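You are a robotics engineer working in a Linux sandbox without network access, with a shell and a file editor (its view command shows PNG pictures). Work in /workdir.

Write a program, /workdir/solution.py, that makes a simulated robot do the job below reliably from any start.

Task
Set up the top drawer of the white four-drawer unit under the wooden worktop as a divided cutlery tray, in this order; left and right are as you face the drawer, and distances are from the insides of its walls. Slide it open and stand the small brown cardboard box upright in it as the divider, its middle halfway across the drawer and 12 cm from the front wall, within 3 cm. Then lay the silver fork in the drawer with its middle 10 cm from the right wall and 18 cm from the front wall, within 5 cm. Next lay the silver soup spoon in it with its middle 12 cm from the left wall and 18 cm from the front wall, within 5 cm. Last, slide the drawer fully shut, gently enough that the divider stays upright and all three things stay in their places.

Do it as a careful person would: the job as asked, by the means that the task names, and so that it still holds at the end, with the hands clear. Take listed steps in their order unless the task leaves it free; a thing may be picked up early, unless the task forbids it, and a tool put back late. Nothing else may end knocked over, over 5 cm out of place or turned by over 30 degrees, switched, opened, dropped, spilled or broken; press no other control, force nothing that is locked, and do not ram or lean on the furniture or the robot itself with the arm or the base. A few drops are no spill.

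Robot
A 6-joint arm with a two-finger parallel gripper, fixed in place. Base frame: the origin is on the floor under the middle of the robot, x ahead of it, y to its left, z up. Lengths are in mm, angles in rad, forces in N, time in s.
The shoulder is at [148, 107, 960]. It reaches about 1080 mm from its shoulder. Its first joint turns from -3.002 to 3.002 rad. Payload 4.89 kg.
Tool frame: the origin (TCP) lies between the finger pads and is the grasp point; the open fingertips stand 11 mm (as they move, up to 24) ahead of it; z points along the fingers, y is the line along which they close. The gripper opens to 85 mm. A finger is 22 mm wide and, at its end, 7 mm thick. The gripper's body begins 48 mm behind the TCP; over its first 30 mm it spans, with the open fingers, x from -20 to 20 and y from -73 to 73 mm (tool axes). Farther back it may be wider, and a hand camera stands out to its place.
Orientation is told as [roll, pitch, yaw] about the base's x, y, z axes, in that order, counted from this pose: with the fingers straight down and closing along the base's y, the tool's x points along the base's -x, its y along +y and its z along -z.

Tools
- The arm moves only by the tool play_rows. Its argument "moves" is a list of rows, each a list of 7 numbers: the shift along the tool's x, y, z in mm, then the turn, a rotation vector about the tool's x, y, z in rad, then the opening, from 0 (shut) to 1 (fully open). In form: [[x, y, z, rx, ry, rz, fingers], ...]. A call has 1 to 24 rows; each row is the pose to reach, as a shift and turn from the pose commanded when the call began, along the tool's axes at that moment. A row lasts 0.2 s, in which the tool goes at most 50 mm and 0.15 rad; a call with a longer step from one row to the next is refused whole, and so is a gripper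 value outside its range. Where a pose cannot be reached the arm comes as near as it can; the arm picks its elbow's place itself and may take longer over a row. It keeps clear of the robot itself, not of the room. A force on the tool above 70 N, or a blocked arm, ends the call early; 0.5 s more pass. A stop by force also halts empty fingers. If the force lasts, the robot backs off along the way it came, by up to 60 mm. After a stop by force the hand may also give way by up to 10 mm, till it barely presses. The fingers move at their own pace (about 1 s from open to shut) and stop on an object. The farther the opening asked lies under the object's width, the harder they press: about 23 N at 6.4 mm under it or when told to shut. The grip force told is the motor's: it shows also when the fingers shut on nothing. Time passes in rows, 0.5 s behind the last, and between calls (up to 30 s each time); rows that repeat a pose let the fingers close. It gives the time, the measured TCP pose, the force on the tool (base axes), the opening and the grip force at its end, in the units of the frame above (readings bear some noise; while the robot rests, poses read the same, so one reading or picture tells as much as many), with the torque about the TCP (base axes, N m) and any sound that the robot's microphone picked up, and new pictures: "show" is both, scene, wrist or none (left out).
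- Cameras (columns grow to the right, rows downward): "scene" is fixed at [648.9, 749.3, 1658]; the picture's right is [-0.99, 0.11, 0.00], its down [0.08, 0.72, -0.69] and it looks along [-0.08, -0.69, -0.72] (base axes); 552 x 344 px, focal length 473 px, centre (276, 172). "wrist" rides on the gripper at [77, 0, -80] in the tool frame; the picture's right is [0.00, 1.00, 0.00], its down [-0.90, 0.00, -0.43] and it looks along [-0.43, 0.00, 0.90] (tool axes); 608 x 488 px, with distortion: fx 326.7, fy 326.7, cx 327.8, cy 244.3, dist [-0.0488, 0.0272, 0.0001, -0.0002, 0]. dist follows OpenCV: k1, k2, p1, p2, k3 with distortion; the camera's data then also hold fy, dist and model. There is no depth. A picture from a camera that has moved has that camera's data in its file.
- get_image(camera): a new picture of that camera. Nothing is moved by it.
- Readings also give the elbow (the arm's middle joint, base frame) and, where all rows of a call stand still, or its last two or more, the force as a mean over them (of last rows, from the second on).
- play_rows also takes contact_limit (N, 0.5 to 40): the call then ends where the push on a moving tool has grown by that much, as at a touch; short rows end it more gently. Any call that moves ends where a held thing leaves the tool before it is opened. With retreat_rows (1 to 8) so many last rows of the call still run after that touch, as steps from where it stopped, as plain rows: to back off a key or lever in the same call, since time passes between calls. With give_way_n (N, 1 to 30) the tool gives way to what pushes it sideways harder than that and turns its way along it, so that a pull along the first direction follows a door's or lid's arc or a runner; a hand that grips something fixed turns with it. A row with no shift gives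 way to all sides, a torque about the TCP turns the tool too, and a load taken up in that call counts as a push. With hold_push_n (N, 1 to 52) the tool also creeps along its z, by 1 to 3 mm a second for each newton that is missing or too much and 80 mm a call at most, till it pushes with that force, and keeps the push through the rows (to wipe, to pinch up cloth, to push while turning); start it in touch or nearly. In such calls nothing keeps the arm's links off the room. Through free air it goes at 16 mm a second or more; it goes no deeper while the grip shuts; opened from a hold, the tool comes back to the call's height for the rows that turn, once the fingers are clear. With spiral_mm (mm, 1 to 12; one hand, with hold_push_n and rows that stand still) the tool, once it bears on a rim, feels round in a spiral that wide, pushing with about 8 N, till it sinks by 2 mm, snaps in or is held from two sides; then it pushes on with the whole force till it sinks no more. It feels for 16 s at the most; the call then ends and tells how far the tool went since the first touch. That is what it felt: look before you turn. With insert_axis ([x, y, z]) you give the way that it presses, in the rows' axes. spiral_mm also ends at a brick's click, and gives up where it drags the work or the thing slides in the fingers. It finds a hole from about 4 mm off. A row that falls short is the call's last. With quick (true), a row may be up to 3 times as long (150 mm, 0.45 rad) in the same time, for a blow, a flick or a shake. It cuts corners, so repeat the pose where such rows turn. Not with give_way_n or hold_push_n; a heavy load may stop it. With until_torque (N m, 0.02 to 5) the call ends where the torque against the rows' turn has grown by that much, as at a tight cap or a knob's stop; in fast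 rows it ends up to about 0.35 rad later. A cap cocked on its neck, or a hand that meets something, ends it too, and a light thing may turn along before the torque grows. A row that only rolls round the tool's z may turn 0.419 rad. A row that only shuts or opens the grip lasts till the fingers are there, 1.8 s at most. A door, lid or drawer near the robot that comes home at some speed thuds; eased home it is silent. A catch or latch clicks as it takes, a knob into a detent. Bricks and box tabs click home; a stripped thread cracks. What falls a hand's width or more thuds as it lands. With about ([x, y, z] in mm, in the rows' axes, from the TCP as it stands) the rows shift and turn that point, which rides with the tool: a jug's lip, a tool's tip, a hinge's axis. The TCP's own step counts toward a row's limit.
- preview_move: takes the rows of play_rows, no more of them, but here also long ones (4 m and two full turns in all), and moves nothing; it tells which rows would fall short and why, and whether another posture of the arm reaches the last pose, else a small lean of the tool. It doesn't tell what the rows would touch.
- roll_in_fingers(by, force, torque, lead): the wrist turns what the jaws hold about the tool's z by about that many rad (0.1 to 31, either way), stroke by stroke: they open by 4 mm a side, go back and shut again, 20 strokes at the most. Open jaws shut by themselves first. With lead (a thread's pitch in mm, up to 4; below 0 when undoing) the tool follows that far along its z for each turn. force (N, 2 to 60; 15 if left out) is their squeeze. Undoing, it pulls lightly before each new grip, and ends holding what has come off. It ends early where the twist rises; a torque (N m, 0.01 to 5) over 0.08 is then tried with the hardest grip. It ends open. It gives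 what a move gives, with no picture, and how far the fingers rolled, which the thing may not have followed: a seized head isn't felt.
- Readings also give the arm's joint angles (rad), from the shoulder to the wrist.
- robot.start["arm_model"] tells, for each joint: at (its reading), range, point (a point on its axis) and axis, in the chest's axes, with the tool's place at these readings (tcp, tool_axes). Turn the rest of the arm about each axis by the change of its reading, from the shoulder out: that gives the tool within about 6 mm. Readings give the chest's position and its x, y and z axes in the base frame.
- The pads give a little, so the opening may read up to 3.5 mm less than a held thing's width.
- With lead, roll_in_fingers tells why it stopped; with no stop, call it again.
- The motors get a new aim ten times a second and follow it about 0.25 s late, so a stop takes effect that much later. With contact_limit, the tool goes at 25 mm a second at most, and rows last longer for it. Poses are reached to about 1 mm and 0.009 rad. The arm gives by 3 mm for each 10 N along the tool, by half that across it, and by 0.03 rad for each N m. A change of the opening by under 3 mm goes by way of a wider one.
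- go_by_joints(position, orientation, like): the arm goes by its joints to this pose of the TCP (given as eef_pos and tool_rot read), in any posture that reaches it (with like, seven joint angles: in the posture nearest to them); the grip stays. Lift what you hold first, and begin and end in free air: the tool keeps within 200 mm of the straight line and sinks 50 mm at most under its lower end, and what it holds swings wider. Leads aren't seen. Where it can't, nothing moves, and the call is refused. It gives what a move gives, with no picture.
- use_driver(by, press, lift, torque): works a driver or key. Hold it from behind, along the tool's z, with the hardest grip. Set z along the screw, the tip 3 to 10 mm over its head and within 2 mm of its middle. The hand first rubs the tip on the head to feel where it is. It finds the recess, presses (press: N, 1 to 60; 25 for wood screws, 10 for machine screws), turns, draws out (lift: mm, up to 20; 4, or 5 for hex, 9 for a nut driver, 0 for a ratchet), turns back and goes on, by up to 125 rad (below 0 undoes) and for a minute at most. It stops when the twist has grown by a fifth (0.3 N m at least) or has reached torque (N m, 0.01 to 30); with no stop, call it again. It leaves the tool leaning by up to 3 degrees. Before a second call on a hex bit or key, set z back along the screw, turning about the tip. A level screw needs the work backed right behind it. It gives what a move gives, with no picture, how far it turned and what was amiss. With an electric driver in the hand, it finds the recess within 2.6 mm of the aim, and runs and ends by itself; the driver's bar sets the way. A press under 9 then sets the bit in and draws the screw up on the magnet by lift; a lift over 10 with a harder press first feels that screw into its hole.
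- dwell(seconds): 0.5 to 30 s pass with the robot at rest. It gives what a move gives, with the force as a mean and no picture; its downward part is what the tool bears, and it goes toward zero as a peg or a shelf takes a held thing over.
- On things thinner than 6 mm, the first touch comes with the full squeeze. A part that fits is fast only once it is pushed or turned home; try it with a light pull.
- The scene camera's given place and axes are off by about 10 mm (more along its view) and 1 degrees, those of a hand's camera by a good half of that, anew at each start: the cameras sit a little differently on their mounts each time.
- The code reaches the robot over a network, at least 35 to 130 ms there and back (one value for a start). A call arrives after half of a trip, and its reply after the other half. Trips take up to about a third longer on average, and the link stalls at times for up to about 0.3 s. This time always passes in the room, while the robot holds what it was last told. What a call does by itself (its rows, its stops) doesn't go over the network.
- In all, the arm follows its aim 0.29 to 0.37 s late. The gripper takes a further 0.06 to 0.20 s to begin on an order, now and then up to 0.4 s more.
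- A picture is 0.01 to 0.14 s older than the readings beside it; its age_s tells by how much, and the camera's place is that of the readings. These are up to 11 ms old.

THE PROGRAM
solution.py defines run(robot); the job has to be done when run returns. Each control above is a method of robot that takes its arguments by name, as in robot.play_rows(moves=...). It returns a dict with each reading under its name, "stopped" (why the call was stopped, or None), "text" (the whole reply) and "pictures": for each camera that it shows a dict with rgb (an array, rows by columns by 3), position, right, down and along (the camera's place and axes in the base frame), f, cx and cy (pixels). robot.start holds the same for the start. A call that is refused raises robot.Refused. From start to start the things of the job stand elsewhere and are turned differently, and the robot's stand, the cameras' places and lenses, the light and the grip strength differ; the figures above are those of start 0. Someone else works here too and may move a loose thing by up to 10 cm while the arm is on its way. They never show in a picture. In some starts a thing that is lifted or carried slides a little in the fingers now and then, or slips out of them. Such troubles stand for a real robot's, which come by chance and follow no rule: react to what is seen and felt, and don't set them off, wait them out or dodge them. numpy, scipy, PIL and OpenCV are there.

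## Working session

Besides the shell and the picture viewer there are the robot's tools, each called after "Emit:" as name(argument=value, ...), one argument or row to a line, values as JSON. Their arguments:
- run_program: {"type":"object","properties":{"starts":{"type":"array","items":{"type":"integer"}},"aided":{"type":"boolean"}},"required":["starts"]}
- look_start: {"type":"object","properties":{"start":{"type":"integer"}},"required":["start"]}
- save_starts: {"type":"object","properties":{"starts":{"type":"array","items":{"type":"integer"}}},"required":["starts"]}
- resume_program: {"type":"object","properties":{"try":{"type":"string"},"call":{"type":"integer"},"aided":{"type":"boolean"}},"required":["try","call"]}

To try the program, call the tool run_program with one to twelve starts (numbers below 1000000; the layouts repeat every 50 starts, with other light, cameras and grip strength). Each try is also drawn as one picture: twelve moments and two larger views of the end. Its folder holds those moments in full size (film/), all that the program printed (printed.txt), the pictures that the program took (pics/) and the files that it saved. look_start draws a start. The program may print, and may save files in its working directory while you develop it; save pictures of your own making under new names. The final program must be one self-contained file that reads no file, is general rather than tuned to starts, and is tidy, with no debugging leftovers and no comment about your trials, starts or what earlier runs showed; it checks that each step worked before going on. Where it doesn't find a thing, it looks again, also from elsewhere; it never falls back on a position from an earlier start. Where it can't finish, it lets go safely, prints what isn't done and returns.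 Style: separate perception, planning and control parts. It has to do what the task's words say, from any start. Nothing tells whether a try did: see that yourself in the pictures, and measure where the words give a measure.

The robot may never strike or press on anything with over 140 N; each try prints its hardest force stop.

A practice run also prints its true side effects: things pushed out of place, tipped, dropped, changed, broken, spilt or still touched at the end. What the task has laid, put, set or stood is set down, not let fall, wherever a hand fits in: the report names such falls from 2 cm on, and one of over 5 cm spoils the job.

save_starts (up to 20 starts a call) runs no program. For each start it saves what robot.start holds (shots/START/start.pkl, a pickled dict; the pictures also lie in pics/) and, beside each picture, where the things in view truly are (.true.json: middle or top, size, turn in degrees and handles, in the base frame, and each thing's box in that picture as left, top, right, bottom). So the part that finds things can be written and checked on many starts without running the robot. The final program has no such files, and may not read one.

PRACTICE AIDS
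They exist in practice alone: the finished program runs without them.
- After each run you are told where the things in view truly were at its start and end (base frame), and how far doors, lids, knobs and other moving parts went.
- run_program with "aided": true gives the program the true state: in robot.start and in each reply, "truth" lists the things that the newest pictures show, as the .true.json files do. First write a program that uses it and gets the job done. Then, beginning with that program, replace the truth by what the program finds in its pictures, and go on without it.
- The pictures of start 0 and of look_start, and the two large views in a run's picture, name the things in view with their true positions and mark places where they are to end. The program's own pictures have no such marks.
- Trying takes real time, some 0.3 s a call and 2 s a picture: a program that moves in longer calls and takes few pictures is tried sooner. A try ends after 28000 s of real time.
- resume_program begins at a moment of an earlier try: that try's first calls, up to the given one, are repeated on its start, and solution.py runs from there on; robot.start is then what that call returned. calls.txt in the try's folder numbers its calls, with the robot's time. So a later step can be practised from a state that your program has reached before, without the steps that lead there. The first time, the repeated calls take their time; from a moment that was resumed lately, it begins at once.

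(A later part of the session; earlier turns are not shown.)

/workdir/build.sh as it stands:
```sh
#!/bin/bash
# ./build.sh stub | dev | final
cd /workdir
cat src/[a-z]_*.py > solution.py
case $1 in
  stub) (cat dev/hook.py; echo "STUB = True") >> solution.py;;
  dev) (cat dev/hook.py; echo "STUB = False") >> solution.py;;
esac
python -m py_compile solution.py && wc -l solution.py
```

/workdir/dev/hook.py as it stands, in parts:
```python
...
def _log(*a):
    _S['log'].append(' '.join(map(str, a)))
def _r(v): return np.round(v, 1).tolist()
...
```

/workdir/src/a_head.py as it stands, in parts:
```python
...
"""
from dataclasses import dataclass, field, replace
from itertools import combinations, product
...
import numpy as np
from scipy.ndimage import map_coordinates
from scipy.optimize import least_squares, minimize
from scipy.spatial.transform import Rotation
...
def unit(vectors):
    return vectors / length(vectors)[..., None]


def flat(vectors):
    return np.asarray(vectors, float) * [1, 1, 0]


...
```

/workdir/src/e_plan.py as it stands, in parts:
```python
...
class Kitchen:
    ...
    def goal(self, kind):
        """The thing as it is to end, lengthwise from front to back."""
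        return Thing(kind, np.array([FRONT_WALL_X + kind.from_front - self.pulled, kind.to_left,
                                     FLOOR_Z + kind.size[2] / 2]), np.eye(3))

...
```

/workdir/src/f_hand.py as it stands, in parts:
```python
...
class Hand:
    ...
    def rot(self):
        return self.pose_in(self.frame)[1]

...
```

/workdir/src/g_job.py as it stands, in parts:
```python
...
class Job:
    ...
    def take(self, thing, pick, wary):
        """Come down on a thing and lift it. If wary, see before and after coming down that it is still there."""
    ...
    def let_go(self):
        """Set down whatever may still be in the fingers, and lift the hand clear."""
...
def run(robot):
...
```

```bash
cd /workdir && cat src/g_job.py dev/hook.py dev/lg.sh dev/lib.py dev/p1.py dev/p2.py
```

```text
# ----------------------------------------------------------------------------------------------------------------
# Control: the job
# ----------------------------------------------------------------------------------------------------------------

class Job:
    """The steps of the job. Each checks that it worked, and raises Trouble where it can't be done."""

    def __init__(self, robot):
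        self.start, self.hand, self.kitchen = robot.start, Hand(robot), Kitchen()
        self.mount, self.planner, self.laid = np.zeros(6), None, set()

    def use_frame(self, frame):
        self.hand.frame, self.planner = frame, Planner(Arm(self.start, frame), self.kitchen)

    def travel(self, pos, rot, load=()):
        path = self.planner.route(self.hand.joints, pos, rot, max(self.hand.width, self.hand.opening), load)
        self.hand.follow(path, 22.0 if load else 35.0)

    def face(self, target, distance, direction, roll=None):
        self.hand.opening = FULL_OPENING
        self.travel(*self.planner.viewpoint(self.hand.joints, np.array(target), distance, np.array(direction), roll))

    def shots_from(self, looks):
        """A shot for each of these looks in turn; those that the arm can't take up are passed over."""
        for look in looks:
            try:
                self.face(*look)
            except Trouble:
                continue
            yield self.hand.shot()

    def view_of(self, shot):
        return shot.view(self.hand.frame, self.mount)

    def notice(self, shot):
        """Note the things that a shot shows, and give them."""
        seen = find_things(self.view_of(shot), self.kitchen)
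        self.kitchen.things.update(seen)
        return seen

    # Looking round

    def look_round(self):
        self.use_frame(self.find_furniture())
        shots = self.survey()
        self.find_drawer()
        for shot in shots:
            self.notice(shot)
        for kind in KINDS:
            if kind not in self.kitchen.things:
                self.search(kind)
        self.kitchen.surveyed = True

    def find_furniture(self):
        for rise in (0, 80, 80):
            self.hand.line(self.hand.pos + rise * UP)
            frame = find_worktop(self.hand.picture("scene")) or find_worktop(self.hand.picture("wrist"))
            if frame:
                return frame
        raise Trouble("the worktop wasn't found")

    def survey(self):
        """Look at the worktop from several sides, to true up the hand camera and the frame. Gives the shots."""
        shots, rough = [], self.hand.frame
        for shot in self.shots_from(([x, y, WORKTOP_Z], 340, *aim) for x, y, *aim in SURVEY):
            shots.append(shot)
            mount = calibrate_mount(shots, rough) if len(shots) >= 4 else None
            frame = None if mount is None else square_to_edge([each.view(rough, mount) for each in shots], rough)
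            if frame:
                self.mount = mount
                self.use_frame(frame)
                return shots
        raise Trouble("the worktop couldn't be measured")

    def find_drawer(self):
        for shot in self.shots_from((HANDLE_Z * UP, distance, X - slope * UP)
                                    for distance, slope in ((280, 0.45), (350, 0.6), (330, 0.3), (420, 0.8))):
            middle = find_drawer_front(self.view_of(shot))
            if middle is not None:
                return self.use_frame(self.hand.frame.moved(middle * Y))
        raise Trouble("the drawer wasn't found")

    def search(self, kind, attempt=0):
        """Look for a thing where it should be, then all over the worktop and the drawer, from several sides."""
        last = self.kitchen.things.get(kind)
        sides = np.roll([0 * X, 0.5 * X, 0.5 * Y, -0.5 * Y], -attempt, axis=0)
        spots = [(150, -190, WORKTOP_Z), (300, -250, WORKTOP_Z), (150, 80, WORKTOP_Z)]
        if self.kitchen.pulled:
            spots.insert(0, (FRONT_WALL_X + 160 - self.kitchen.pulled, 0, FLOOR_Z))
        looks = []
        for side in sides:
            looks += [(last.centre, 280, side - UP)] if last else []
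            looks += [(spot, 360, side - UP) for spot in spots]
        for shot in self.shots_from(looks):
            if kind in self.notice(shot):
                return self.kitchen.things[kind]
        raise Trouble(f"the {kind.name} wasn't found")

    # The drawer

    def open_drawer(self):
        for _ in range(2):
            self.slide_drawer(WORKING_PULL)
            self.look_into_drawer()
            if abs(self.kitchen.pulled - WORKING_PULL) < 12:
                return
        raise Trouble("the drawer didn't stay open")

    def shut_drawer(self):
        self.look_into_drawer()
        self.slide_drawer(0.0)
        self.face(HANDLE_Z * UP, 280, X - 0.45 * UP)

    def look_into_drawer(self):
        middle = [FRONT_WALL_X - 60 - self.kitchen.pulled / 2, 0, FLOOR_Z]
        for shot in self.shots_from((middle, distance, slope * X - UP, roll) for distance, slope, roll in
                                    ((450, 0.1, None), (500, 0.0, 1.6), (500, 0.3, -1.6), (520, 0.3, 0.0))):
            pulled = measure_pull(self.view_of(shot), self.kitchen.pulled)
            if pulled is not None:
                self.kitchen.pulled = pulled
                return
        raise Trouble("the open drawer wasn't seen")

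    def slide_drawer(self, goal):
        for _ in range(5):
            pos, rot, width, pulled = self.planner.drawer_stroke(goal)
            self.hand.opening = width + DRAWER_PLAY
            self.travel(pos - DRAWER_APPROACH * rot[:, 2], rot)
            try:
                self.stroke(pos, rot, width, pulled)
            finally:
                self.hand.grip(width + DRAWER_PLAY)
                self.hand.line(self.hand.pos - DRAWER_APPROACH * rot[:, 2], step=12)
            if abs(self.kitchen.pulled - goal) < 8:
                return
        raise Trouble("the drawer didn't go all the way")

    def stroke(self, pos, rot, width, pulled):
        """Take hold of the drawer and slide it; the last of the way home goes by feel."""
        hand, kitchen = self.hand, self.kitchen
        if hand.feel(pos, rot):
            raise Trouble("something is in the way of the drawer's grip")
        hand.grip(0)
        if abs(hand.width - width) > 4:
            raise Trouble("the fingers didn't get hold of the drawer")
        home = hand.pos + kitchen.pulled * X
        try:
            hand.line(home - max(pulled, 20) * X, step=12)
            if pulled == 0 and not hand.feel(home + 15 * X, force=9, step=2):
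                raise Trouble("the drawer's stop wasn't felt")
        finally:
            kitchen.slide_to(max(0.0, home[0] - hand.pos[0]))
        if abs(hand.width - width) > 4:
            raise Trouble("the drawer slipped from the fingers")

    # The things

    def put_away(self, kind):
        """Move a thing, and look where it went, till it has been set down in its place."""
        thing, wary, setbacks = self.kitchen.things[kind], True, 0
        for _ in range(14):
            if kind in self.laid and self.kitchen.in_place(thing):
                return
            try:
                self.move(thing, wary)
                self.laid.add(kind)
            except Trouble as trouble:
                print(f"The {kind.name} needs another go: {trouble}.")
                self.laid.discard(kind)
                self.let_go()
                setbacks += 1
            before, thing = thing, self.search(kind, max(setbacks - 1, 0))
            wary = thing.gap_to(before) > 8
            if wary:
                self.planner.failed_grips.clear()
        raise Trouble(f"the {kind.name} couldn't be brought to its place")

    def move(self, thing, wary):
        pick, place, goal = self.planner.next_move(self.hand.joints, thing)
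        self.planner.failed_grips.append(pick)
        self.hand.opening = pick.opening
        self.travel(pick.above(HOVER), pick.rot)
        self.take(thing, pick, wary)
        self.carry(pick, place, goal)
        self.set_down(place, goal)

    def take(self, thing, pick, wary):
        """Come down on a thing and lift it. If wary, see before and after coming down that it is still there."""
        hand = self.hand
        for height in (HOVER, 0 if thing.kind is BOX else 8):
            if hand.feel(pick.above(height), pick.rot):
                raise Trouble("the hand met something on its way down")
            if wary and has_moved(self.view_of(hand.shot()), thing, self.kitchen):
                raise Trouble("it is no longer where it was")
        if thing.kind is not BOX:
            growth = fingertip_depth(pick.rot, 0) - fingertip_depth(pick.rot, pick.opening)
            hand.feel(pick.pos - (growth + 6) * UP, pick.rot, force=2.5, step=2)
            height = hand.pos[2] + growth + 1
            if height > pick.pos[2] + 6:
                raise Trouble("the fingers came down on something")
            hand.line(flat(pick.pos) + height * UP, pick.rot)
        hand.grip(0)
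        self.check_held(pick)
        hand.line(pick.above(CARRY_Z - thing.level), step=10)
        self.check_held(pick)

    def check_held(self, grip):
        """Check the fingers' opening. Cutlery may also be held by the flat of its neck, which is thin."""
        if not (1.0 if grip.width == NECK_WIDTH else grip.width - 5) < self.hand.width < grip.width + 5:
            raise Trouble("it isn't properly in the fingers")

    def carry(self, pick, place, goal):
        load, last_seen = pick.load(goal.kind), self.kitchen.things.pop(goal.kind)
        try:
            for pos, rot in self.planner.carrying_poses(self.hand.pos, pick, place, goal):
                self.travel(pos, rot, load)
                self.check_held(pick)
        finally:
            self.kitchen.things[goal.kind] = last_seen

    def set_down(self, place, goal):
        """Lower the held thing till it rests, and let go of it."""
        hand, self.kitchen.things[goal.kind] = self.hand, goal
        if not hand.feel(place.above(10), place.rot):
            hand.feel(place.pos - 12 * UP, place.rot, force=2.5, step=2)
        self.check_held(place)
        if hand.pos[2] > place.pos[2] + 4:
            hand.feel(place.pos - 12 * UP, place.rot, force=7, step=2)
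        if hand.pos[2] > place.pos[2] + 18:
            raise Trouble("it came to rest too high")
        hand.grip(place.opening)
        hand.line(place.above(HOVER), step=15)

    def let_go(self):
        """Set down whatever may still be in the fingers, and lift the hand clear."""
        hand = self.hand
        if hand.opening == 0 and hand.width > 0.6:
            hand.feel(flat(hand.pos) + FLOOR_Z * UP, force=4)
        if hand.opening == 0:
            hand.grip(min(hand.width + 24, FULL_OPENING))
        if hand.pos[2] < CARRY_Z + 60:
            hand.feel(hand.pos + 60 * way_out(hand.rot), force=8)

    def check_tray(self):
        """See that all three things are in their places, and put right what isn't."""
        for _ in range(3):
            astray = [kind for kind in KINDS if not self.kitchen.in_place(self.search(kind))]
            if not astray:
                return
            for kind in astray:
                self.put_away(kind)
        raise Trouble("the things don't stay in their places")


def run(robot):
    job = Job(robot)
    steps = [("finding the drawer and the things", job.look_round),
             ("opening the drawer", job.open_drawer),
             ("standing the box in it", lambda: job.put_away(BOX)),
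             ("laying the fork in it", lambda: job.put_away(FORK)),
             ("laying the spoon in it", lambda: job.put_away(SPOON)),
             ("checking the tray", job.check_tray),
             ("shutting the drawer", job.shut_drawer)]
    for done, (_, step) in enumerate(steps):
        try:
            step()
        except Trouble as trouble:
            print(f"Stopped: {trouble}. Not done: {', '.join(name for name, _ in steps[done:])}.")
            return
    print("The cutlery tray is set up and the drawer is shut.")


# ---- development hook ----
import pickle as _pickle, time as _time, traceback as _tb
_job_run, _Job = run, Job
_S = dict(truth=None, job=None, frame=None, shots=[], log=[])
_NAMES = {'stock cube box': BOX, 'fork': FORK, 'soup spoon': SPOON}
def _log(*a):
    _S['log'].append(' '.join(map(str, a)))
def _r(v): return np.round(v, 1).tolist()
def _true_frame(ts):
    D = [t for t in ts if t['name'] == 'top drawer'][0]
    a = -unit(np.array(D['axis'], float))
    return Frame(np.array([*D['handles'][0][:2], 0.]) + a * D['now'], np.round(bearing(a) / (np.pi / 4)) * np.pi / 4)
def _where():
    return '>'.join(f.name for f in _tb.extract_stack() if f.name in vars(_Job))
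class _Spy:
    def __init__(self, robot):
        self.robot, self.start, self.Refused, self.n = robot, robot.start, robot.Refused, 0
    def play_rows(self, **k):
        self.n += 1
        r = self.robot.play_rows(**k); f = _S['job'].hand.frame
        extra = [l for l in r['text'].split('\n') if not l.startswith(('time', 'eef', 'tool_rot', 'force:', 'moment', 'grip_w', 'finger_f', 'joint', 'elbow', 'chest', 'pictures', 'mean f', 'stopped'))]
        _log(self.n, r['time'], _where(), len(k['moves']), k.get('contact_limit', ''), 'pos', _r(f.local(r['eef_pos'])), 'F', _r(np.array(r['force']) @ f.axes), 'w', r['grip_width'], 'ff', r['finger_force'], (r['stopped'] or '')[:110], extra or '')
        return r
    def get_image(self, **k):
        self.n += 1
        r = self.robot.get_image(**k); h = _S['job'].hand; pic = dict(r['pictures'][k['camera']])
        _S['truth'] = r.get('truth'); _S.setdefault('by_id', {})[id(r['pictures'][k['camera']])] = r.get('truth')
        _S.setdefault('keep', []).append(r)
        pic['png'] = cv2.imencode('.png', np.asarray(pic.pop('rgb'), np.uint8))[1]
        _S['shots'].append(dict(n=self.n, cam=k['camera'], pic=pic, pose=h.pose_in(Frame()), width=h.width, truth=r.get('truth'), where=_where(),
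                                frame=(h.frame.origin, h.frame.angle), mount=_S['job'].mount, pulled=_S['job'].kitchen.pulled))
        _log(self.n, 'shot', len(_S['shots']) - 1, k['camera'], _where(), [(t['name'][:5], _r(h.frame.local(t['centre'])), round(np.degrees(wrap(np.radians(t['yaw']) - h.frame.angle))), t['tilt']) for t in r.get('truth') or [] if t['name'] in _NAMES])
        return r
class Job(_Job):
    def __init__(self, robot):
        super().__init__(robot); _S['job'] = self
    def use_frame(self, frame):
        super().use_frame(frame)
        if _S['frame'] is not None:
            _log('FRAME error', _r(_S['frame'].local(frame.origin)), round(np.degrees(wrap(frame.angle - _S['frame'].angle)), 2), 'mount', _r(self.mount[:3]), np.round(np.degrees(self.mount[3:]), 2).tolist())
            if STUB and self.mount.any():
                super().use_frame(frame.moved(-Y * _S['frame'].local(frame.origin)[1]))
    def notice(self, shot):
        ts = _S['by_id'].get(id(shot.picture)); f = self.hand.frame
        if STUB and ts is not None:
            seen = {}
            for t in ts:
                if t['name'] in _NAMES:
                    k = _NAMES[t['name']]; c = f.local(t['centre'])
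                    c[2] = (WORKTOP_Z if c[2] > 880 else FLOOR_Z) + k.size[2] / 2
                    seen[k] = Thing(k, c, about(UP, np.radians(t['yaw']) - f.angle))
            self.kitchen.things.update(seen)
        else:
            seen = super().notice(shot)
        _log('  SEEN', [(k.name, _r(t.centre), round(np.degrees(bearing(t.axes[:, 0]))), round(t.height)) for k, t in seen.items()])
        return seen
    def come_over(self, thing):
        pick, place, goal = super().come_over(thing); y = pick.rot[:, 1]; t = self.kitchen.things[thing.kind]
        _log('  PLAN', thing.kind.name, f"lean{np.degrees(np.arccos(-pick.rot[2,2])):.0f} roll{np.degrees(np.arcsin(abs(y[2]))):.0f} skew{np.degrees(np.arcsin(abs(unit(flat(y))@t.axes[:,0]))):.0f} w{pick.opening:.0f}", 'pick', _r(pick.pos), 'place', _r(place.pos), 'goal', _r(goal.centre))
        return pick, place, goal
def run(robot):
    if robot.start.get('truth'):
        _S['frame'] = _true_frame(robot.start['truth'])
    t0 = _time.process_time()
    try:
        _job_run(_Spy(robot))
    finally:
        _log('cpu', round(_time.process_time() - t0))
        open('log.txt', 'w').write('\n'.join(_S['log']) + '\n')
        _pickle.dump(_S['shots'], open('shots.pkl', 'wb'))
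#!/bin/bash
# lg.sh dir from to
awk -v a=$2 -v b=$3 '$1+0>0{n=$1+0} n>=a&&n<=b' /workdir/runs/$1/log.txt | sed -E "s/put_away>move>//; s/stopped in row/STOP/; s/the force on the tool.*commanded pose now lies on the r[a-z ]*/F/; s/come_over>come_over/come_over/; s/(shut|open)_drawer>slide_drawer/\1/; s/find_furniture>//; s/[][(),']//g; s/; the commanded pose is now the measured one//" | cut -c1-200
import sys,glob,pickle,time; sys.path.insert(0,'/workdir/dev')
exec(compile(''.join(open(f).read() for f in sorted(glob.glob('/workdir/src/[a-e]_*.py'))),'parts','exec'))
import truth
from mont import mont
NAMES={'stock cube box':BOX,'fork':FORK,'soup spoon':SPOON}
def true_frame(s):
    d,T=truth.load(s%50); o,R=truth.frame(T); return Frame(o,bearing(R[:,0]))
def true_things(ts,f):
    return {NAMES[t['name']]:Thing(NAMES[t['name']],f.local(t['centre']),about(UP,np.radians(t['yaw'])-f.angle)) for t in ts if t['name'] in NAMES}
def load_run(name):
    s=int(name.split('start')[1]); out=pickle.load(open(f'/workdir/runs/{name}/shots.pkl','rb'))
    for r in out:
        r['pic']['rgb']=cv2.imdecode(r['pic'].pop('png'),1); r['shot']=Shot(r['pic'],*r['pose'],r['width']); r['run']=name; r['start']=s
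        r['frame']=Frame(*r['frame'])
    return out
def bgr(rgb): return np.ascontiguousarray(np.clip(rgb,0,255).astype(np.uint8)[...,::-1])
import os
def all_shots(prefixes,where=None):
    for run in sorted(os.listdir('/workdir/runs')):
        if run[:3] in prefixes and os.path.exists(f'/workdir/runs/{run}/shots.pkl'):
            R=load_run(run); mount=R[-1]['mount']; f=true_frame(R[0]['start'])
            for k,r in enumerate(R):
                if r['cam']=='wrist' and (where is None or any(w in r['where'] for w in where)):
                    r['id']=f"{run[:3]}_{r['start']}:{k}"; r['mount']=mount; r['f']=f; r['view']=r['shot'].view(f,mount)
                    r['things']=true_things(r['truth'] or [],f); r['tilt']={NAMES[t['name']]:t['tilt'] for t in r['truth'] or [] if t['name'] in NAMES}
                    yield r
from lib import *
def desc(g,t):
    y=g.rot[:,1]; return f"lean{np.degrees(np.arccos(-g.rot[2,2])):.0f} roll{np.degrees(np.arcsin(abs(y[2]))):.0f} skew{np.degrees(np.arcsin(abs(unit(flat(y))@t.axes[:,0]))):.0f} w{g.opening:.0f}"
for s in (map(int,sys.argv[1:]) if sys.argv[1:] else range(50)):
    d,T=truth.load(s); f=true_frame(s); K=Kitchen(0,true_things(T.values(),f)); P=Planner(Arm(d,f),K)
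    out=[]; t0=time.time()
    try:
        for goal in (WORKING_PULL,0):
            while K.pulled!=goal:
                _,_,w,p=P.drawer_stroke(goal); K.pulled=p; out.append(f"{'H' if w<15 else 'P'}{p:.0f}")
            if goal:
                for k in (BOX,FORK,SPOON):
                    if k not in K.things: out.append('?'); continue
                    for n in range(3):
                        t=K.things[k]; G=K.goal(k)
                        r=P.transfer(P.arm.rest,t,[G,replace(G,axes=about(UP,np.pi))]); via=''
                        if r is None: r=P.transfer(P.arm.rest,t,P.handier_places(t)); via=' VIA'
                        if r is None: out.append(f'{k.name} FAIL'); del K.things[k]; break
                        out.append(f"[{k.name} {desc(r[0],t)}{via}]"); K.things[k]=r[2]
                        if not via: break
    except Trouble as e: out.append(f'TROUBLE {e}')
    print(s,' '.join(out),f'{time.time()-t0:.0f}s',flush=True)
from lib import *
def desc(g,t):
    y=g.rot[:,1]; return f"l{np.degrees(np.arccos(-g.rot[2,2])):.0f}r{np.degrees(np.arcsin(abs(y[2]))):.0f}s{np.degrees(np.arcsin(abs(unit(flat(y))@t.lengthwise))):.0f}"
rs=np.random.RandomState(int(sys.argv[1]))
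for s in map(int,sys.argv[2:]):
    d,T=truth.load(s); f=true_frame(s); out=[]; t0=time.time()
    for where in ('drawer','drawer','top'):
        K=Kitchen(370.,true_things(T.values(),f),True); P=Planner(Arm(d,f),K)
        c=np.array([rs.uniform(-200,-80),rs.uniform(-90,90),772]) if where=='drawer' else flat(K.things[BOX].centre)+922*UP
        K.things[BOX]=Thing(BOX,c,about(UP,rs.choice([0,np.pi/2,rs.uniform(0,7)]))@about(X,rs.choice([1,-1])*np.pi/2)); o=f'{where}{c[:2].round()}{np.degrees(K.things[BOX].bearing):.0f}:'
        for n in range(6):
            t=K.things[BOX]
            try: r=P.next_move(P.arm.rest,t)
            except Trouble: o+=' FAIL'; break
            K.things[BOX]=r[2]; o+=f' {desc(r[0],t)}>h{r[2].height:.0f}'+'D'*bool(r[2].level<800)
            if K.in_place(r[2]): break
        out.append(o)
    print(s,' | '.join(out),f'{time.time()-t0:.0f}s',flush=True)
```

```bash
cd /workdir && cat src/c_furniture.py src/d_things.py
```

```text
# ----------------------------------------------------------------------------------------------------------------
# Perception: furniture
# ----------------------------------------------------------------------------------------------------------------

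def worktop_plan(step):
    """A map of points around the drawer unit at the worktop's level, and which of them are wood."""
    points = grid((X, -250, 400), (Y, -850, 500), step) + WORKTOP_Z * UP
    x, y = points[..., 0], points[..., 1]
    wood = (x > WORKTOP_EDGE_X - WORKTOP_THICKNESS / 2) & (y < WORKTOP_END_Y) & ((x < SINK_X) | (y > SINK_Y))
    return points, wood.astype(np.float32)


def find_worktop(picture):
    """A rough kitchen frame: the one in which a picture from afar best agrees with the worktop's plan, or None."""
    def warm_map(frame, points):
        rgb, seen = View(picture, frame).sample(points)
        return np.clip(warmth(rgb), *limits) * seen, seen.astype(np.float32)

    def agreement(warm, seen, wood):
        def total(first, second):
            return cv2.matchTemplate(first, second, cv2.TM_CCORR)
        everywhere = np.ones_like(wood)
        count = total(seen, everywhere) + 1
        share, mean = total(seen, wood) / count, total(warm, everywhere) / count
        spread = (share * (1 - share) + 0.01) * (total(warm * warm, everywhere) / count - mean ** 2 + 1e-4)
        return (total(warm, wood) / count - share * mean) / np.sqrt(spread) * (count > 0.4 * wood.size)

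    limits = np.percentile(warmth(picture["rgb"]), [20, 93]).astype(np.float32)
    points, wood = worktop_plan(20.0)
    room, best = grid((X, 0, 1700), (Y, -1800, 1500), 20.0) + WORKTOP_Z * UP, (0.0, None)
    for angle in np.radians(np.arange(0, 360, 2)):
        scores = agreement(*warm_map(Frame(angle=angle), room), wood)
        cell = np.unravel_index(scores.argmax(), scores.shape)
        if scores[cell] > best[0]:
            best = scores[cell], Frame(angle=angle).moved(room[cell] - points[0, 0])
    if best[0] < 0.6:
        return None
    points, wood = worktop_plan(5.0)

    def placed(change):
        return best[1].moved(flat(change), change[2] / 500)

    fit = minimize(lambda change: -agreement(*warm_map(placed(change), points), wood)[0, 0], np.zeros(3),
                   method="Nelder-Mead", options={"initial_simplex": np.r_[np.eye(3) * 15, [[0, 0, 0]]], "xatol": 1})
    return placed(fit.x)


def edge_points(view):
    """Points on the worktop's front edge, where the picture turns warm."""
    level = WORKTOP_Z - WORKTOP_THICKNESS * (view.position[0] < WORKTOP_EDGE_X)
    strip = grid((Y, -450, 220), (X, -100, 100), 1.0)[::5] + level * UP
    rgb, seen = view.sample(strip)
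    rise = np.gradient(cv2.GaussianBlur(warmth(rgb), (0, 0), 1.5), axis=1)
    rise *= cv2.erode(seen.astype(np.uint8), np.ones((1, 31), np.uint8), borderValue=0)
    return strip[np.arange(len(strip)), rise.argmax(1)][rise.max(1) > 0.01]


def square_to_edge(views, frame):
    """The frame turned and shifted onto the line that most points of the worktop's front edge lie on, or None."""
    x, y, _ = np.concatenate([edge_points(view) for view in views]).T
    slopes, offsets = np.arange(-0.08, 0.08, 0.003), np.arange(-150, 150, 3.0)
    counts = np.array([np.histogram(x - slope * y, offsets)[0] for slope in slopes])
    row, cell = np.unravel_index(counts.argmax(), counts.shape)
    slope, offset = slopes[row], offsets[cell] + 1.5
    for band in (5, 4, 3):
        near = np.abs(x - offset - slope * y) < band
        if near.sum() < 20:
            return None
        slope, offset = np.polyfit(y[near], x[near], 1)
    return frame.moved((offset - WORKTOP_EDGE_X) * X, -np.arctan(slope))


def stripe_shift(view, lines, across, width, sign):
    """How far beside these lines their bright (sign 1) or dark (sign -1) stripes are seen, or None."""
    shifts, flank, contrasts = np.arange(-100, 101), int(width / 2 + 3), []
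    for start, end in lines:
        rgb, seen = view.sample(np.linspace(start, end, 60)[:, None] + np.outer(shifts, across))
        light = np.ma.median(np.ma.array(sign * np.log(rgb.mean(-1) + 10), mask=~seen), axis=0).filled(np.nan)
        steps = [np.roll(light, side * (flank - 4)) - np.roll(light, side * flank) for side in (1, -1)]
        contrasts.append(np.nan_to_num(np.minimum(*steps))[flank:-flank])
    contrast = np.sqrt(np.prod(np.maximum(contrasts, 0), axis=0) ** (2 / len(lines)))
    if contrast.max() < 0.1:
        return None
    return shifts[flank:-flank][contrast.argmax()]


def find_drawer_front(view):
    """How far to the left the shut drawer's middle is, from the seams beside its front, or None."""
    seams = [([PANEL_X - PANEL_THICKNESS / 2, y, 620], [PANEL_X - PANEL_THICKNESS / 2, y, PANEL_TOP_Z - 16])
             for y in (PANEL_WIDTH / 2 + 2, -PANEL_WIDTH / 2 - 2)]
    return stripe_shift(view, seams, Y, 3, -1)


def measure_pull(view, pulled):
    """How far the drawer is pulled out, from its front panel's top edge and the rims of its sides, or None."""
    rims = [([FRONT_WALL_X - pulled, y, RIM_Z], [WORKTOP_EDGE_X - 20, y, RIM_Z])
            for y in np.array([1, -1]) * (INNER_WIDTH + WALL_THICKNESS) / 2]
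    edge = [[PANEL_X - pulled, y, PANEL_TOP_Z] for y in (INNER_WIDTH / 2, -INNER_WIDTH / 2)]
    aside, inward = stripe_shift(view, rims, Y, WALL_THICKNESS, 1), stripe_shift(view, [edge], X, PANEL_THICKNESS, 1)
    return None if aside is None or inward is None or abs(aside) > 8 else pulled - inward


# ----------------------------------------------------------------------------------------------------------------
# Perception: things
# ----------------------------------------------------------------------------------------------------------------

# What a patch may look like: brown card, a white label, steel or lettering, the bare surface.
BROWN, LABEL, MOTTLED, BARE = np.eye(4)

# The white parts of the box's faces: the face's normal, the look, and the extent along the box's axes.
BOX_PRINT = [(-Y, LABEL, (-22, 22), (-12, 12), (17, 33)), (-Y, MOTTLED, (-29, 29), (-12, 12), (0, 14)),
             (-Y, MOTTLED, (-17, 17), (-12, 12), (-26, 0)), (UP, MOTTLED, (-15, 15), (-4, 11), (0, 36)),
             (Y, LABEL, (-37, 37), (-12, 12), (-36, 29)), (X, LABEL, (0, 44), (-12, 12), (-36, 29)),
             (-X, LABEL, (-44, 0), (-12, 12), (-36, 29))]

# The cutlery from the end of its handle to its tip: place along it, half its width, height over the surface.
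PROFILES = {FORK: [(-97, 6, 1), (-40, 6, 6), (10, 4.3, 10), (40, 13, 6), (62, 12.5, 2), (97, 11, 19)],
            SPOON: [(-88, 6.5, 1), (-45, 6.5, 4), (22, 3.5, 18), (40, 4, 12), (47, 17, 13), (57, 23, 14),
                    (72, 23, 14), (82, 17, 14), (89, 5, 14)]}


class Model:
    """How a thing looks, in its own axes: small patches, and pieces of outline between two faces."""

    def __init__(self, patches, outline, outline_width):
        self.places, self.normals, self.looks, self.areas = (np.float32(part) for part in zip(*patches))
        self.pieces, self.faces = np.split(np.swapaxes(outline, 0, 1), 2)
        self.outline_width = outline_width


def box_model():
    half, sides, patches, outline = np.array(BOX.size) / 2 - 1, [*np.eye(3), *-np.eye(3)], [], []
    for normal in sides:
        counts = np.where(normal, 1, np.ceil(half / 3.7)).astype(int)
        cell = np.where(normal, 1, 2 * half / counts)
        for index in np.ndindex(*counts):
            place = normal * half + (np.add(index, 0.5) - counts / 2) * cell
            looks = [look for face, look, *extent in BOX_PRINT
                     if face @ normal > 0 and Block.spanning(*extent).distance(place) == 0]
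            patches.append((place, normal, (looks or [BROWN])[0], cell.prod()))
    for first, second in combinations(sides, 2):
        if first @ second == 0:
            along = np.cross(first, second) * (half - 2)
            marks = (first + second) * half + np.linspace(-along, along, int(length(along) / 4) + 2)
            outline += [(start, end, first, second) for start, end in zip(marks, marks[1:])]
    return Model(patches, outline, 18)


def cutlery_model(kind):
    """A piece of cutlery, with the bare surface round it."""
    along, widths, heights = np.transpose(PROFILES[kind])

    def spot(x, side, beyond=0):
        return x, side * (np.interp(x, along, widths) + beyond), np.interp(x, along, heights) - kind.size[2] / 2

    patches, marks = [], np.linspace(along[0], along[-1], 22)
    for x in np.arange(along[0] - 10.5, along[-1] + 14, 7):
        width, look = 2 * spot(x, 1)[1], MOTTLED if along[0] < x < along[-1] else BARE
        count = int(np.ceil(width / 7))
        patches += [(spot(x, (2 * i + 1) / count - 1), UP, look, 7 * width / count) for i in range(count)]
        patches += [(spot(x, side, 6), UP, BARE, 49) for side in (1, -1)]
    round_it = [spot(x, 1) for x in marks] + [spot(x, -1) for x in marks[::-1]]
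    return Model(patches, [(start, end, UP, UP * 0) for start, end in zip(round_it, round_it[1:] + round_it[:1])], 5)


MODELS = {BOX: box_model(), FORK: cutlery_model(FORK), SPOON: cutlery_model(SPOON)}


def rest_poses(kind):
    """The orientations in which a thing may lie, leaving aside turns about the vertical."""
    fallen = [about(axis, angle) for axis in (X, Y) for angle in (np.pi / 2, -np.pi / 2)]
    return [np.eye(3)] + fallen * (kind is BOX)


def ramp(values, low, high):
    return np.clip((values - low) / (high - low), 0, 1)


def in_plain_sight(eye, points, pulled):
    """Which points, at the level of the worktop or the drawer's floor, lie on that surface and can be seen."""
    def crossing(height):
        share = (height - points[..., 2:]) / (eye[2] - points[..., 2:])
        return np.moveaxis(points + (eye - points) * share, -1, 0)[:2]

    x, y = points[..., 0], points[..., 1]
    if points[..., 2].min() > PANEL_TOP_Z:
        on_top = (x > WORKTOP_EDGE_X + 3) & (x < 500) & (y < WORKTOP_END_Y - 5) & ((x < SINK_X - 6) | (y > SINK_Y + 3))
        return on_top & (eye[2] > WORKTOP_Z + 40)
    good = (x < 25) & (crossing(PANEL_TOP_Z)[0] > PANEL_X + PANEL_THICKNESS - pulled)
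    for height in (WORKTOP_Z - WORKTOP_THICKNESS, min(WORKTOP_Z, eye[2])):
        good &= crossing(height)[0] < WORKTOP_EDGE_X - 3
    for (x, y), margin in ((x, y), 18), (crossing(RIM_Z), 3):
        good &= (x > FRONT_WALL_X + margin - pulled) & (np.abs(y) < INNER_WIDTH / 2 - margin)
    return good


def median_of(values, usable, size):
    """The median of the usable cells round each cell of a map, for values between -2 and 2."""
    either_way = np.indices(usable.shape).sum(0) % 2 * 255
    coded = np.where(usable, np.clip(values * 64 + 128, 0, 255).round(), either_way).astype(np.uint8)
    return cv2.medianBlur(coded, size) / 64 - 2


def blur(chart, cells):
    return cv2.GaussianBlur(np.float32(chart), (0, 0), cells)


def look_up(chart, cells):
    return cv2.remap(chart, cells, None, cv2.INTER_LINEAR)


class Chart:
    """A map of a level surface as a view shows it: how well each cell suits each look, and its sharp edges."""
    STEP = 2.0

    def __init__(self, view, level, pulled):
        self.eye, self.level = view.position, level
        self.points = grid((X, -450, 620), (Y, -620, 400), self.STEP) + level * UP
        rgb, seen = view.sample(self.points)
        self.rgb = rgb
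        ground = seen & in_plain_sight(self.eye, self.points, pulled)
        colour = np.log(rgb + 10)
        red, green, blue = np.moveaxis(colour - (np.median(colour[ground], 0) if ground.any() else 0), -1, 0)
        light, warm, reddish = (red + green + blue) / 3, red - blue, red - green
        shade = light - median_of(light, ground, 41)
        if level > PANEL_TOP_Z:
            card = np.minimum(ramp(reddish, -0.02, 0.04), ramp(2 * reddish - light, 0.35, 0.6))
            odd = np.max([ramp(median_of(warm, ground, 61) - warm, 0.07, 0.22), ramp(-shade, 0.3, 0.6),
                          ramp(-light, 0.8, 1.1)], axis=0)
            label, mottled = odd * (1 - card) * 2 - 1, odd * (1 - card)
        else:
            card, odd = ramp(reddish, 0.06, 0.16), ramp(np.abs(shade), 0.07, 0.25)
            label, mottled = 0.2 - 1.2 * card, np.maximum(odd, card)
        bare = (1 - odd) * (1 - card)
        looks = np.stack([card - 0.6 * bare - 0.3 * odd * (1 - card), label, mottled - bare, 0.3 - mottled], -1)
        slopes = sum((down * 1j + right) ** 2 for down, right in map(np.gradient, (light, warm)))
        edges = slopes / (np.abs(slopes) + 1e-6) * ramp(np.sqrt(np.abs(slopes)), 0.03, 0.12)
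        self.ground = np.float32(ground)
        self.looks = np.float32(looks) * self.ground[..., None]
        self.edges = blur(np.dstack([edges.real, edges.imag]) * ground[..., None], 0.6)

    def cells_of(self, points):
        """Where the rays through these points meet the map, and how much larger areas there look on it."""
        rays = np.float32(points) - np.float32(self.eye)
        scale = np.float32(self.level - self.eye[2]) / np.minimum(rays[..., 2:], -20)
        cells = (rays[..., 1::-1] * scale + np.float32(self.eye - self.points[0, 0])[1::-1]) / self.STEP
        return cells, scale[..., 0] ** 2

    def sight_lines(self, centres, axes):
        sight = self.eye - centres
        return np.float32(apply(inverse(axes), sight / np.maximum(sight[:, 2:], 20)))

    def match_patches(self, model, centres, axes, looks):
        """For a model's patches in a batch of poses: their cells, how well these suit, and how much they count."""
        cells, growth = self.cells_of(np.float32(centres[:, None]) + model.places @ np.float32(inverse(axes)))
        facing = np.maximum(self.sight_lines(centres, axes) @ model.normals.T, 0)
        return cells, np.einsum("nmc,mc->nm", look_up(looks, cells), model.looks), model.areas * growth * facing

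    def match_outline(self, model, centres, axes):
        """The same for the pieces of its outline."""
        starts, ends = (self.cells_of(centres[:, None] + places @ inverse(axes))[0] for places in model.pieces)
        middles, runs, sight = (starts + ends) / 2, (ends - starts) @ [1, 1j], self.sight_lines(centres, axes)
        across = look_up(self.edges, middles) @ [1, 1j] * np.exp(-2j * np.angle(runs))
        shown = (sight @ model.faces[0].T > 0) != (sight @ model.faces[1].T > 0)
        return middles, -across.real, np.abs(runs) * self.STEP * shown * model.outline_width

    def matches(self, kind, centres, axes):
        model, centres, axes = MODELS[kind], np.array(centres), np.array(axes)
        return self.match_patches(model, centres, axes, self.looks), self.match_outline(model, centres, axes)

    def scores(self, kind, centres, axes):
        return sum((suits * counts).sum(1) for _, suits, counts in self.matches(kind, centres, axes))

    def score(self, thing):
        return self.scores(thing.kind, [thing.centre], [thing.axes])[0]

    def judge(self, thing):
        """How well a thing's patches and its outline agree with the map, and what share of it is in sight."""
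        fits = []
        for cells, suits, counts in self.matches(thing.kind, [thing.centre], [thing.axes]):
            in_sight = (look_up(self.ground, cells) * counts).sum()
            fits.append((suits * counts).sum() / max(in_sight, 1))
        return *fits, in_sight / counts.sum()

    def polish(self, thing, steps=(4, 4, 4, 3, 3, 2, 2, 2, 1, 1, 1, 0.5)):
        """The pose near a thing's that agrees best with the map."""
        moves = np.r_[[np.zeros(3)], np.eye(3), -np.eye(3)]
        for step in steps:
            centres = thing.centre + (flat(moves) * step) @ about(UP, thing.bearing).T
            axes = about(UP, moves[:, 2] * step / thing.kind.size[0] * 2) @ thing.axes
            best = self.scores(thing.kind, centres, axes).argmax()
            thing = Thing(thing.kind, centres[best], axes[best])
        return thing

    def candidates(self, kind):
        """The poses in which a thing agrees best with the map."""
        look, reach, skip, turns = (BROWN, 12, 3, 24) if kind is BOX else (MOTTLED, 1.5, 2, 60)
        promise = (blur(np.maximum(self.looks @ look, 0), reach) * blur(length(self.edges), reach))[::skip, ::skip]
        best_cells = np.argsort(-promise, axis=None)[:min(700, (promise > 0.003).sum())]
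        spots, looks, found = self.points[::skip, ::skip].reshape(-1, 3)[best_cells], blur(self.looks, skip / 2), []
        for pose in rest_poses(kind) if len(spots) else []:
            centres = spots + (self.eye - spots) * (np.abs(pose[2]) @ kind.size / 2) / (self.eye[2] - self.level)
            options = about(UP, np.arange(turns) * 2 * np.pi / turns) @ pose
            scores = np.array([np.prod(self.match_patches(MODELS[kind], centres, axes[None], looks)[1:], 0).sum(1)
                               for axes in options])
            for _ in range(8):
                option, spot = np.unravel_index(scores.argmax(), scores.shape)
                found.append(self.polish(Thing(kind, centres[spot], options[option])))
                alike = length(options - options[option]).max(1) < 0.4
                scores[np.ix_(alike, length(centres - centres[spot]) < 15)] = -np.inf
        return found

    def blank(self, thing):
        """Take a thing that has been found off the map."""
        for block in thing.blocks(3):
            hull = cv2.convexHull(self.cells_of(block.corners())[0].round().astype(np.int32))
            for layer in (self.ground, self.looks, self.edges):
                cv2.fillConvexPoly(layer, hull, 0)


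def mistakable(thing, others, chart, known):
    """Whether a piece of cutlery might as well be the other one, for all that is seen and known."""
    def near(other):
        return length(other.centre - thing.centre) < 110

    rivals = [other for other in others if {thing.kind, other.kind} == {FORK, SPOON} and near(other)
              and near(known.get(other.kind, other)) and abs(np.sin(other.bearing - thing.bearing)) < 0.2
              and abs((other.centre - thing.centre) @ thing.axes[:, 1]) < 8]
    return any(chart.score(other) > 0.9 * chart.score(thing) for other in rivals)


def find_things(view, kitchen):
    """The things that a view shows beyond doubt, on the worktop or in the drawer."""
    found = {}
    for level in (WORKTOP_Z, FLOOR_Z):
        chart = Chart(view, level, kitchen.pulled)
        options = [thing for kind in KINDS for thing in chart.candidates(kind)]
        for thing in sorted(options, key=chart.score, reverse=True):
            patches, outline, in_sight = chart.judge(thing)
            if thing.kind not in found and outline > 0.46 and patches > (0.1 if thing.kind is BOX else 0.36):
                if in_sight > 0.7 and not mistakable(thing, options, chart, kitchen.things | found):
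                    found[thing.kind] = thing
                if in_sight > 0.3:
                    chart.blank(thing)
    return found


def has_moved(view, thing, kitchen):
    """Whether a close view, which may show only part of a thing, shows that it isn't where it was."""
    chart = Chart(view, thing.level, kitchen.pulled)
    if chart.judge(thing)[2] < 0.4:
        return False
    slid = [replace(thing, centre=thing.centre + shift * thing.lengthwise) for shift in (0, -25, 25, -50, 50)]
    seen = max(map(chart.polish, slid), key=chart.score)
    return sum(chart.judge(seen)[:2]) < 0.55 or seen.gap_to(thing) > 11
```

```bash
cd /workdir && python - <<'E'
import re
s=open('dev/hook.py').read()
i=s.index("    def come_over"); j=s.index("def run(robot)")
s=s[:i]+'''    def take(self, t, pick, wary):
        y = pick.rot[:, 1]
        _log('  PLAN', t.kind.name, f"lean{np.degrees(np.arccos(-pick.rot[2,2])):.0f} roll{np.degrees(np.arcsin(abs(y[2]))):.0f} skew{np.degrees(np.arcsin(abs(unit(flat(y))@t.lengthwise))):.0f} w{pick.opening:.0f}", 'pick', _r(pick.pos), 'wary', wary)
        return super().take(t, pick, wary)
    def set_down(self, place, goal):
        _log('  PLACE', _r(place.pos), 'goal', _r(goal.centre), round(np.degrees(goal.bearing)), round(goal.height))
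        return super().set_down(place, goal)
_print = print
def print(*a):
    _log('  PRINT', *a); _print(*a)
'''+s[j:]
open('dev/hook.py','w').write(s)

s=open('src/g_job.py').read()
s=s.replace('''        except Trouble as trouble:
            print(f"Stopped: {trouble}. Not done: {', '.join(name for name, _ in steps[done:])}.")
            return
''','''        except Trouble as trouble:
            with suppress(Trouble):
                job.let_go()
            print(f"Stopped: {trouble}. Not done: {', '.join(name for name, _ in steps[done:])}.")
            return
''')
open('src/g_job.py','w').write(s)
s=open('src/a_head.py').read()
s=s.replace("from dataclasses import","from contextlib import suppress\nfrom dataclasses import").replace("from scipy.ndimage import map_coordinates\n","")
open('src/a_head.py','w').write(s)
E
./build.sh dev
```

```text
1466 solution.py
```

Emit:
run_program(
  starts=[3,4],
  aided=true,
)

```text
start 3: the program ran to its end; ended at 248 s after 89 calls; force stops 0; side effects: none; picture: runs/012_start3/film.png
truly, at the start (base frame, mm): top drawer middle [946.0, -393.0, 778.0], slid to 0.0 (shut 0.0, open 475.0); stock cube box middle [764.0, -471.0, 946.0], turned -135.0 degrees; fork middle [902.0, -355.0, 921.0], turned -126.0 degrees; soup spoon middle [780.0, -655.0, 919.0], turned 105.0 degrees
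truly, at the end (base frame, mm): top drawer middle [946.0, -393.0, 778.0], slid to -0.0 (shut 0.0, open 475.0)
truly, parts that move: top drawer slides from 0 (shut) to 475 (open) mm: 0 at the start, 0 to 370.5 on the way, -0 at the end; kettle switch turns from 0 (shut) to 14 (open) degrees: 0 at the start, 0 to 0 on the way, 0 at the end; second drawer slides from 0 (shut) to 475 (open) mm: 0 at the start, 0 to 0 on the way, 0 at the end; third drawer slides from 0 (shut) to 475 (open) mm: 0 at the start, 0 to 0 on the way, 0 at the end; tap spout turns from 0 (shut) to 60 (open) degrees: 0 at the start, 0 to 0 on the way, 0 at the end
The cutlery tray is set up and the drawer is shut.

start 4: the program ran to its end; ended at 307 s after 120 calls; force stops 0; side effects: none; picture: runs/012_start4/film.png
truly, at the start (base frame, mm): top drawer middle [997.0, 441.0, 778.0], slid to 0.0 (shut 0.0, open 475.0); stock cube box middle [892.0, 242.0, 946.0], turned -90.0 degrees; fork middle [921.0, 394.0, 921.0], turned -122.0 degrees; soup spoon middle [990.0, 114.0, 919.0], turned -160.0 degrees
truly, at the end (base frame, mm): top drawer middle [997.0, 441.0, 778.0], slid to 0.0 (shut 0.0, open 475.0)
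truly, parts that move: top drawer slides from 0 (shut) to 475 (open) mm: 0 at the start, 0 to 370.1 on the way, 0 at the end; kettle switch turns from 0 (shut) to 14 (open) degrees: 0 at the start, 0 to 0 on the way, 0 at the end; second drawer slides from 0 (shut) to 475 (open) mm: 0 at the start, 0 to 0 on the way, 0 at the end; third drawer slides from 0 (shut) to 475 (open) mm: 0 at the start, 0 to 0 on the way, 0 at the end; tap spout turns from 0 (shut) to 60 (open) degrees: 0 at the start, 0 to 0 on the way, 0 at the end
The box needs another go: a move was cut short (stopped in row 18: the held thing left the tool; the commanded pose is now the measured one).
The spoon needs another go: a move was cut short (stopped in row 16: the held thing left the tool; the commanded pose is now the measured one).
The cutlery tray is set up and the drawer is shut.
```

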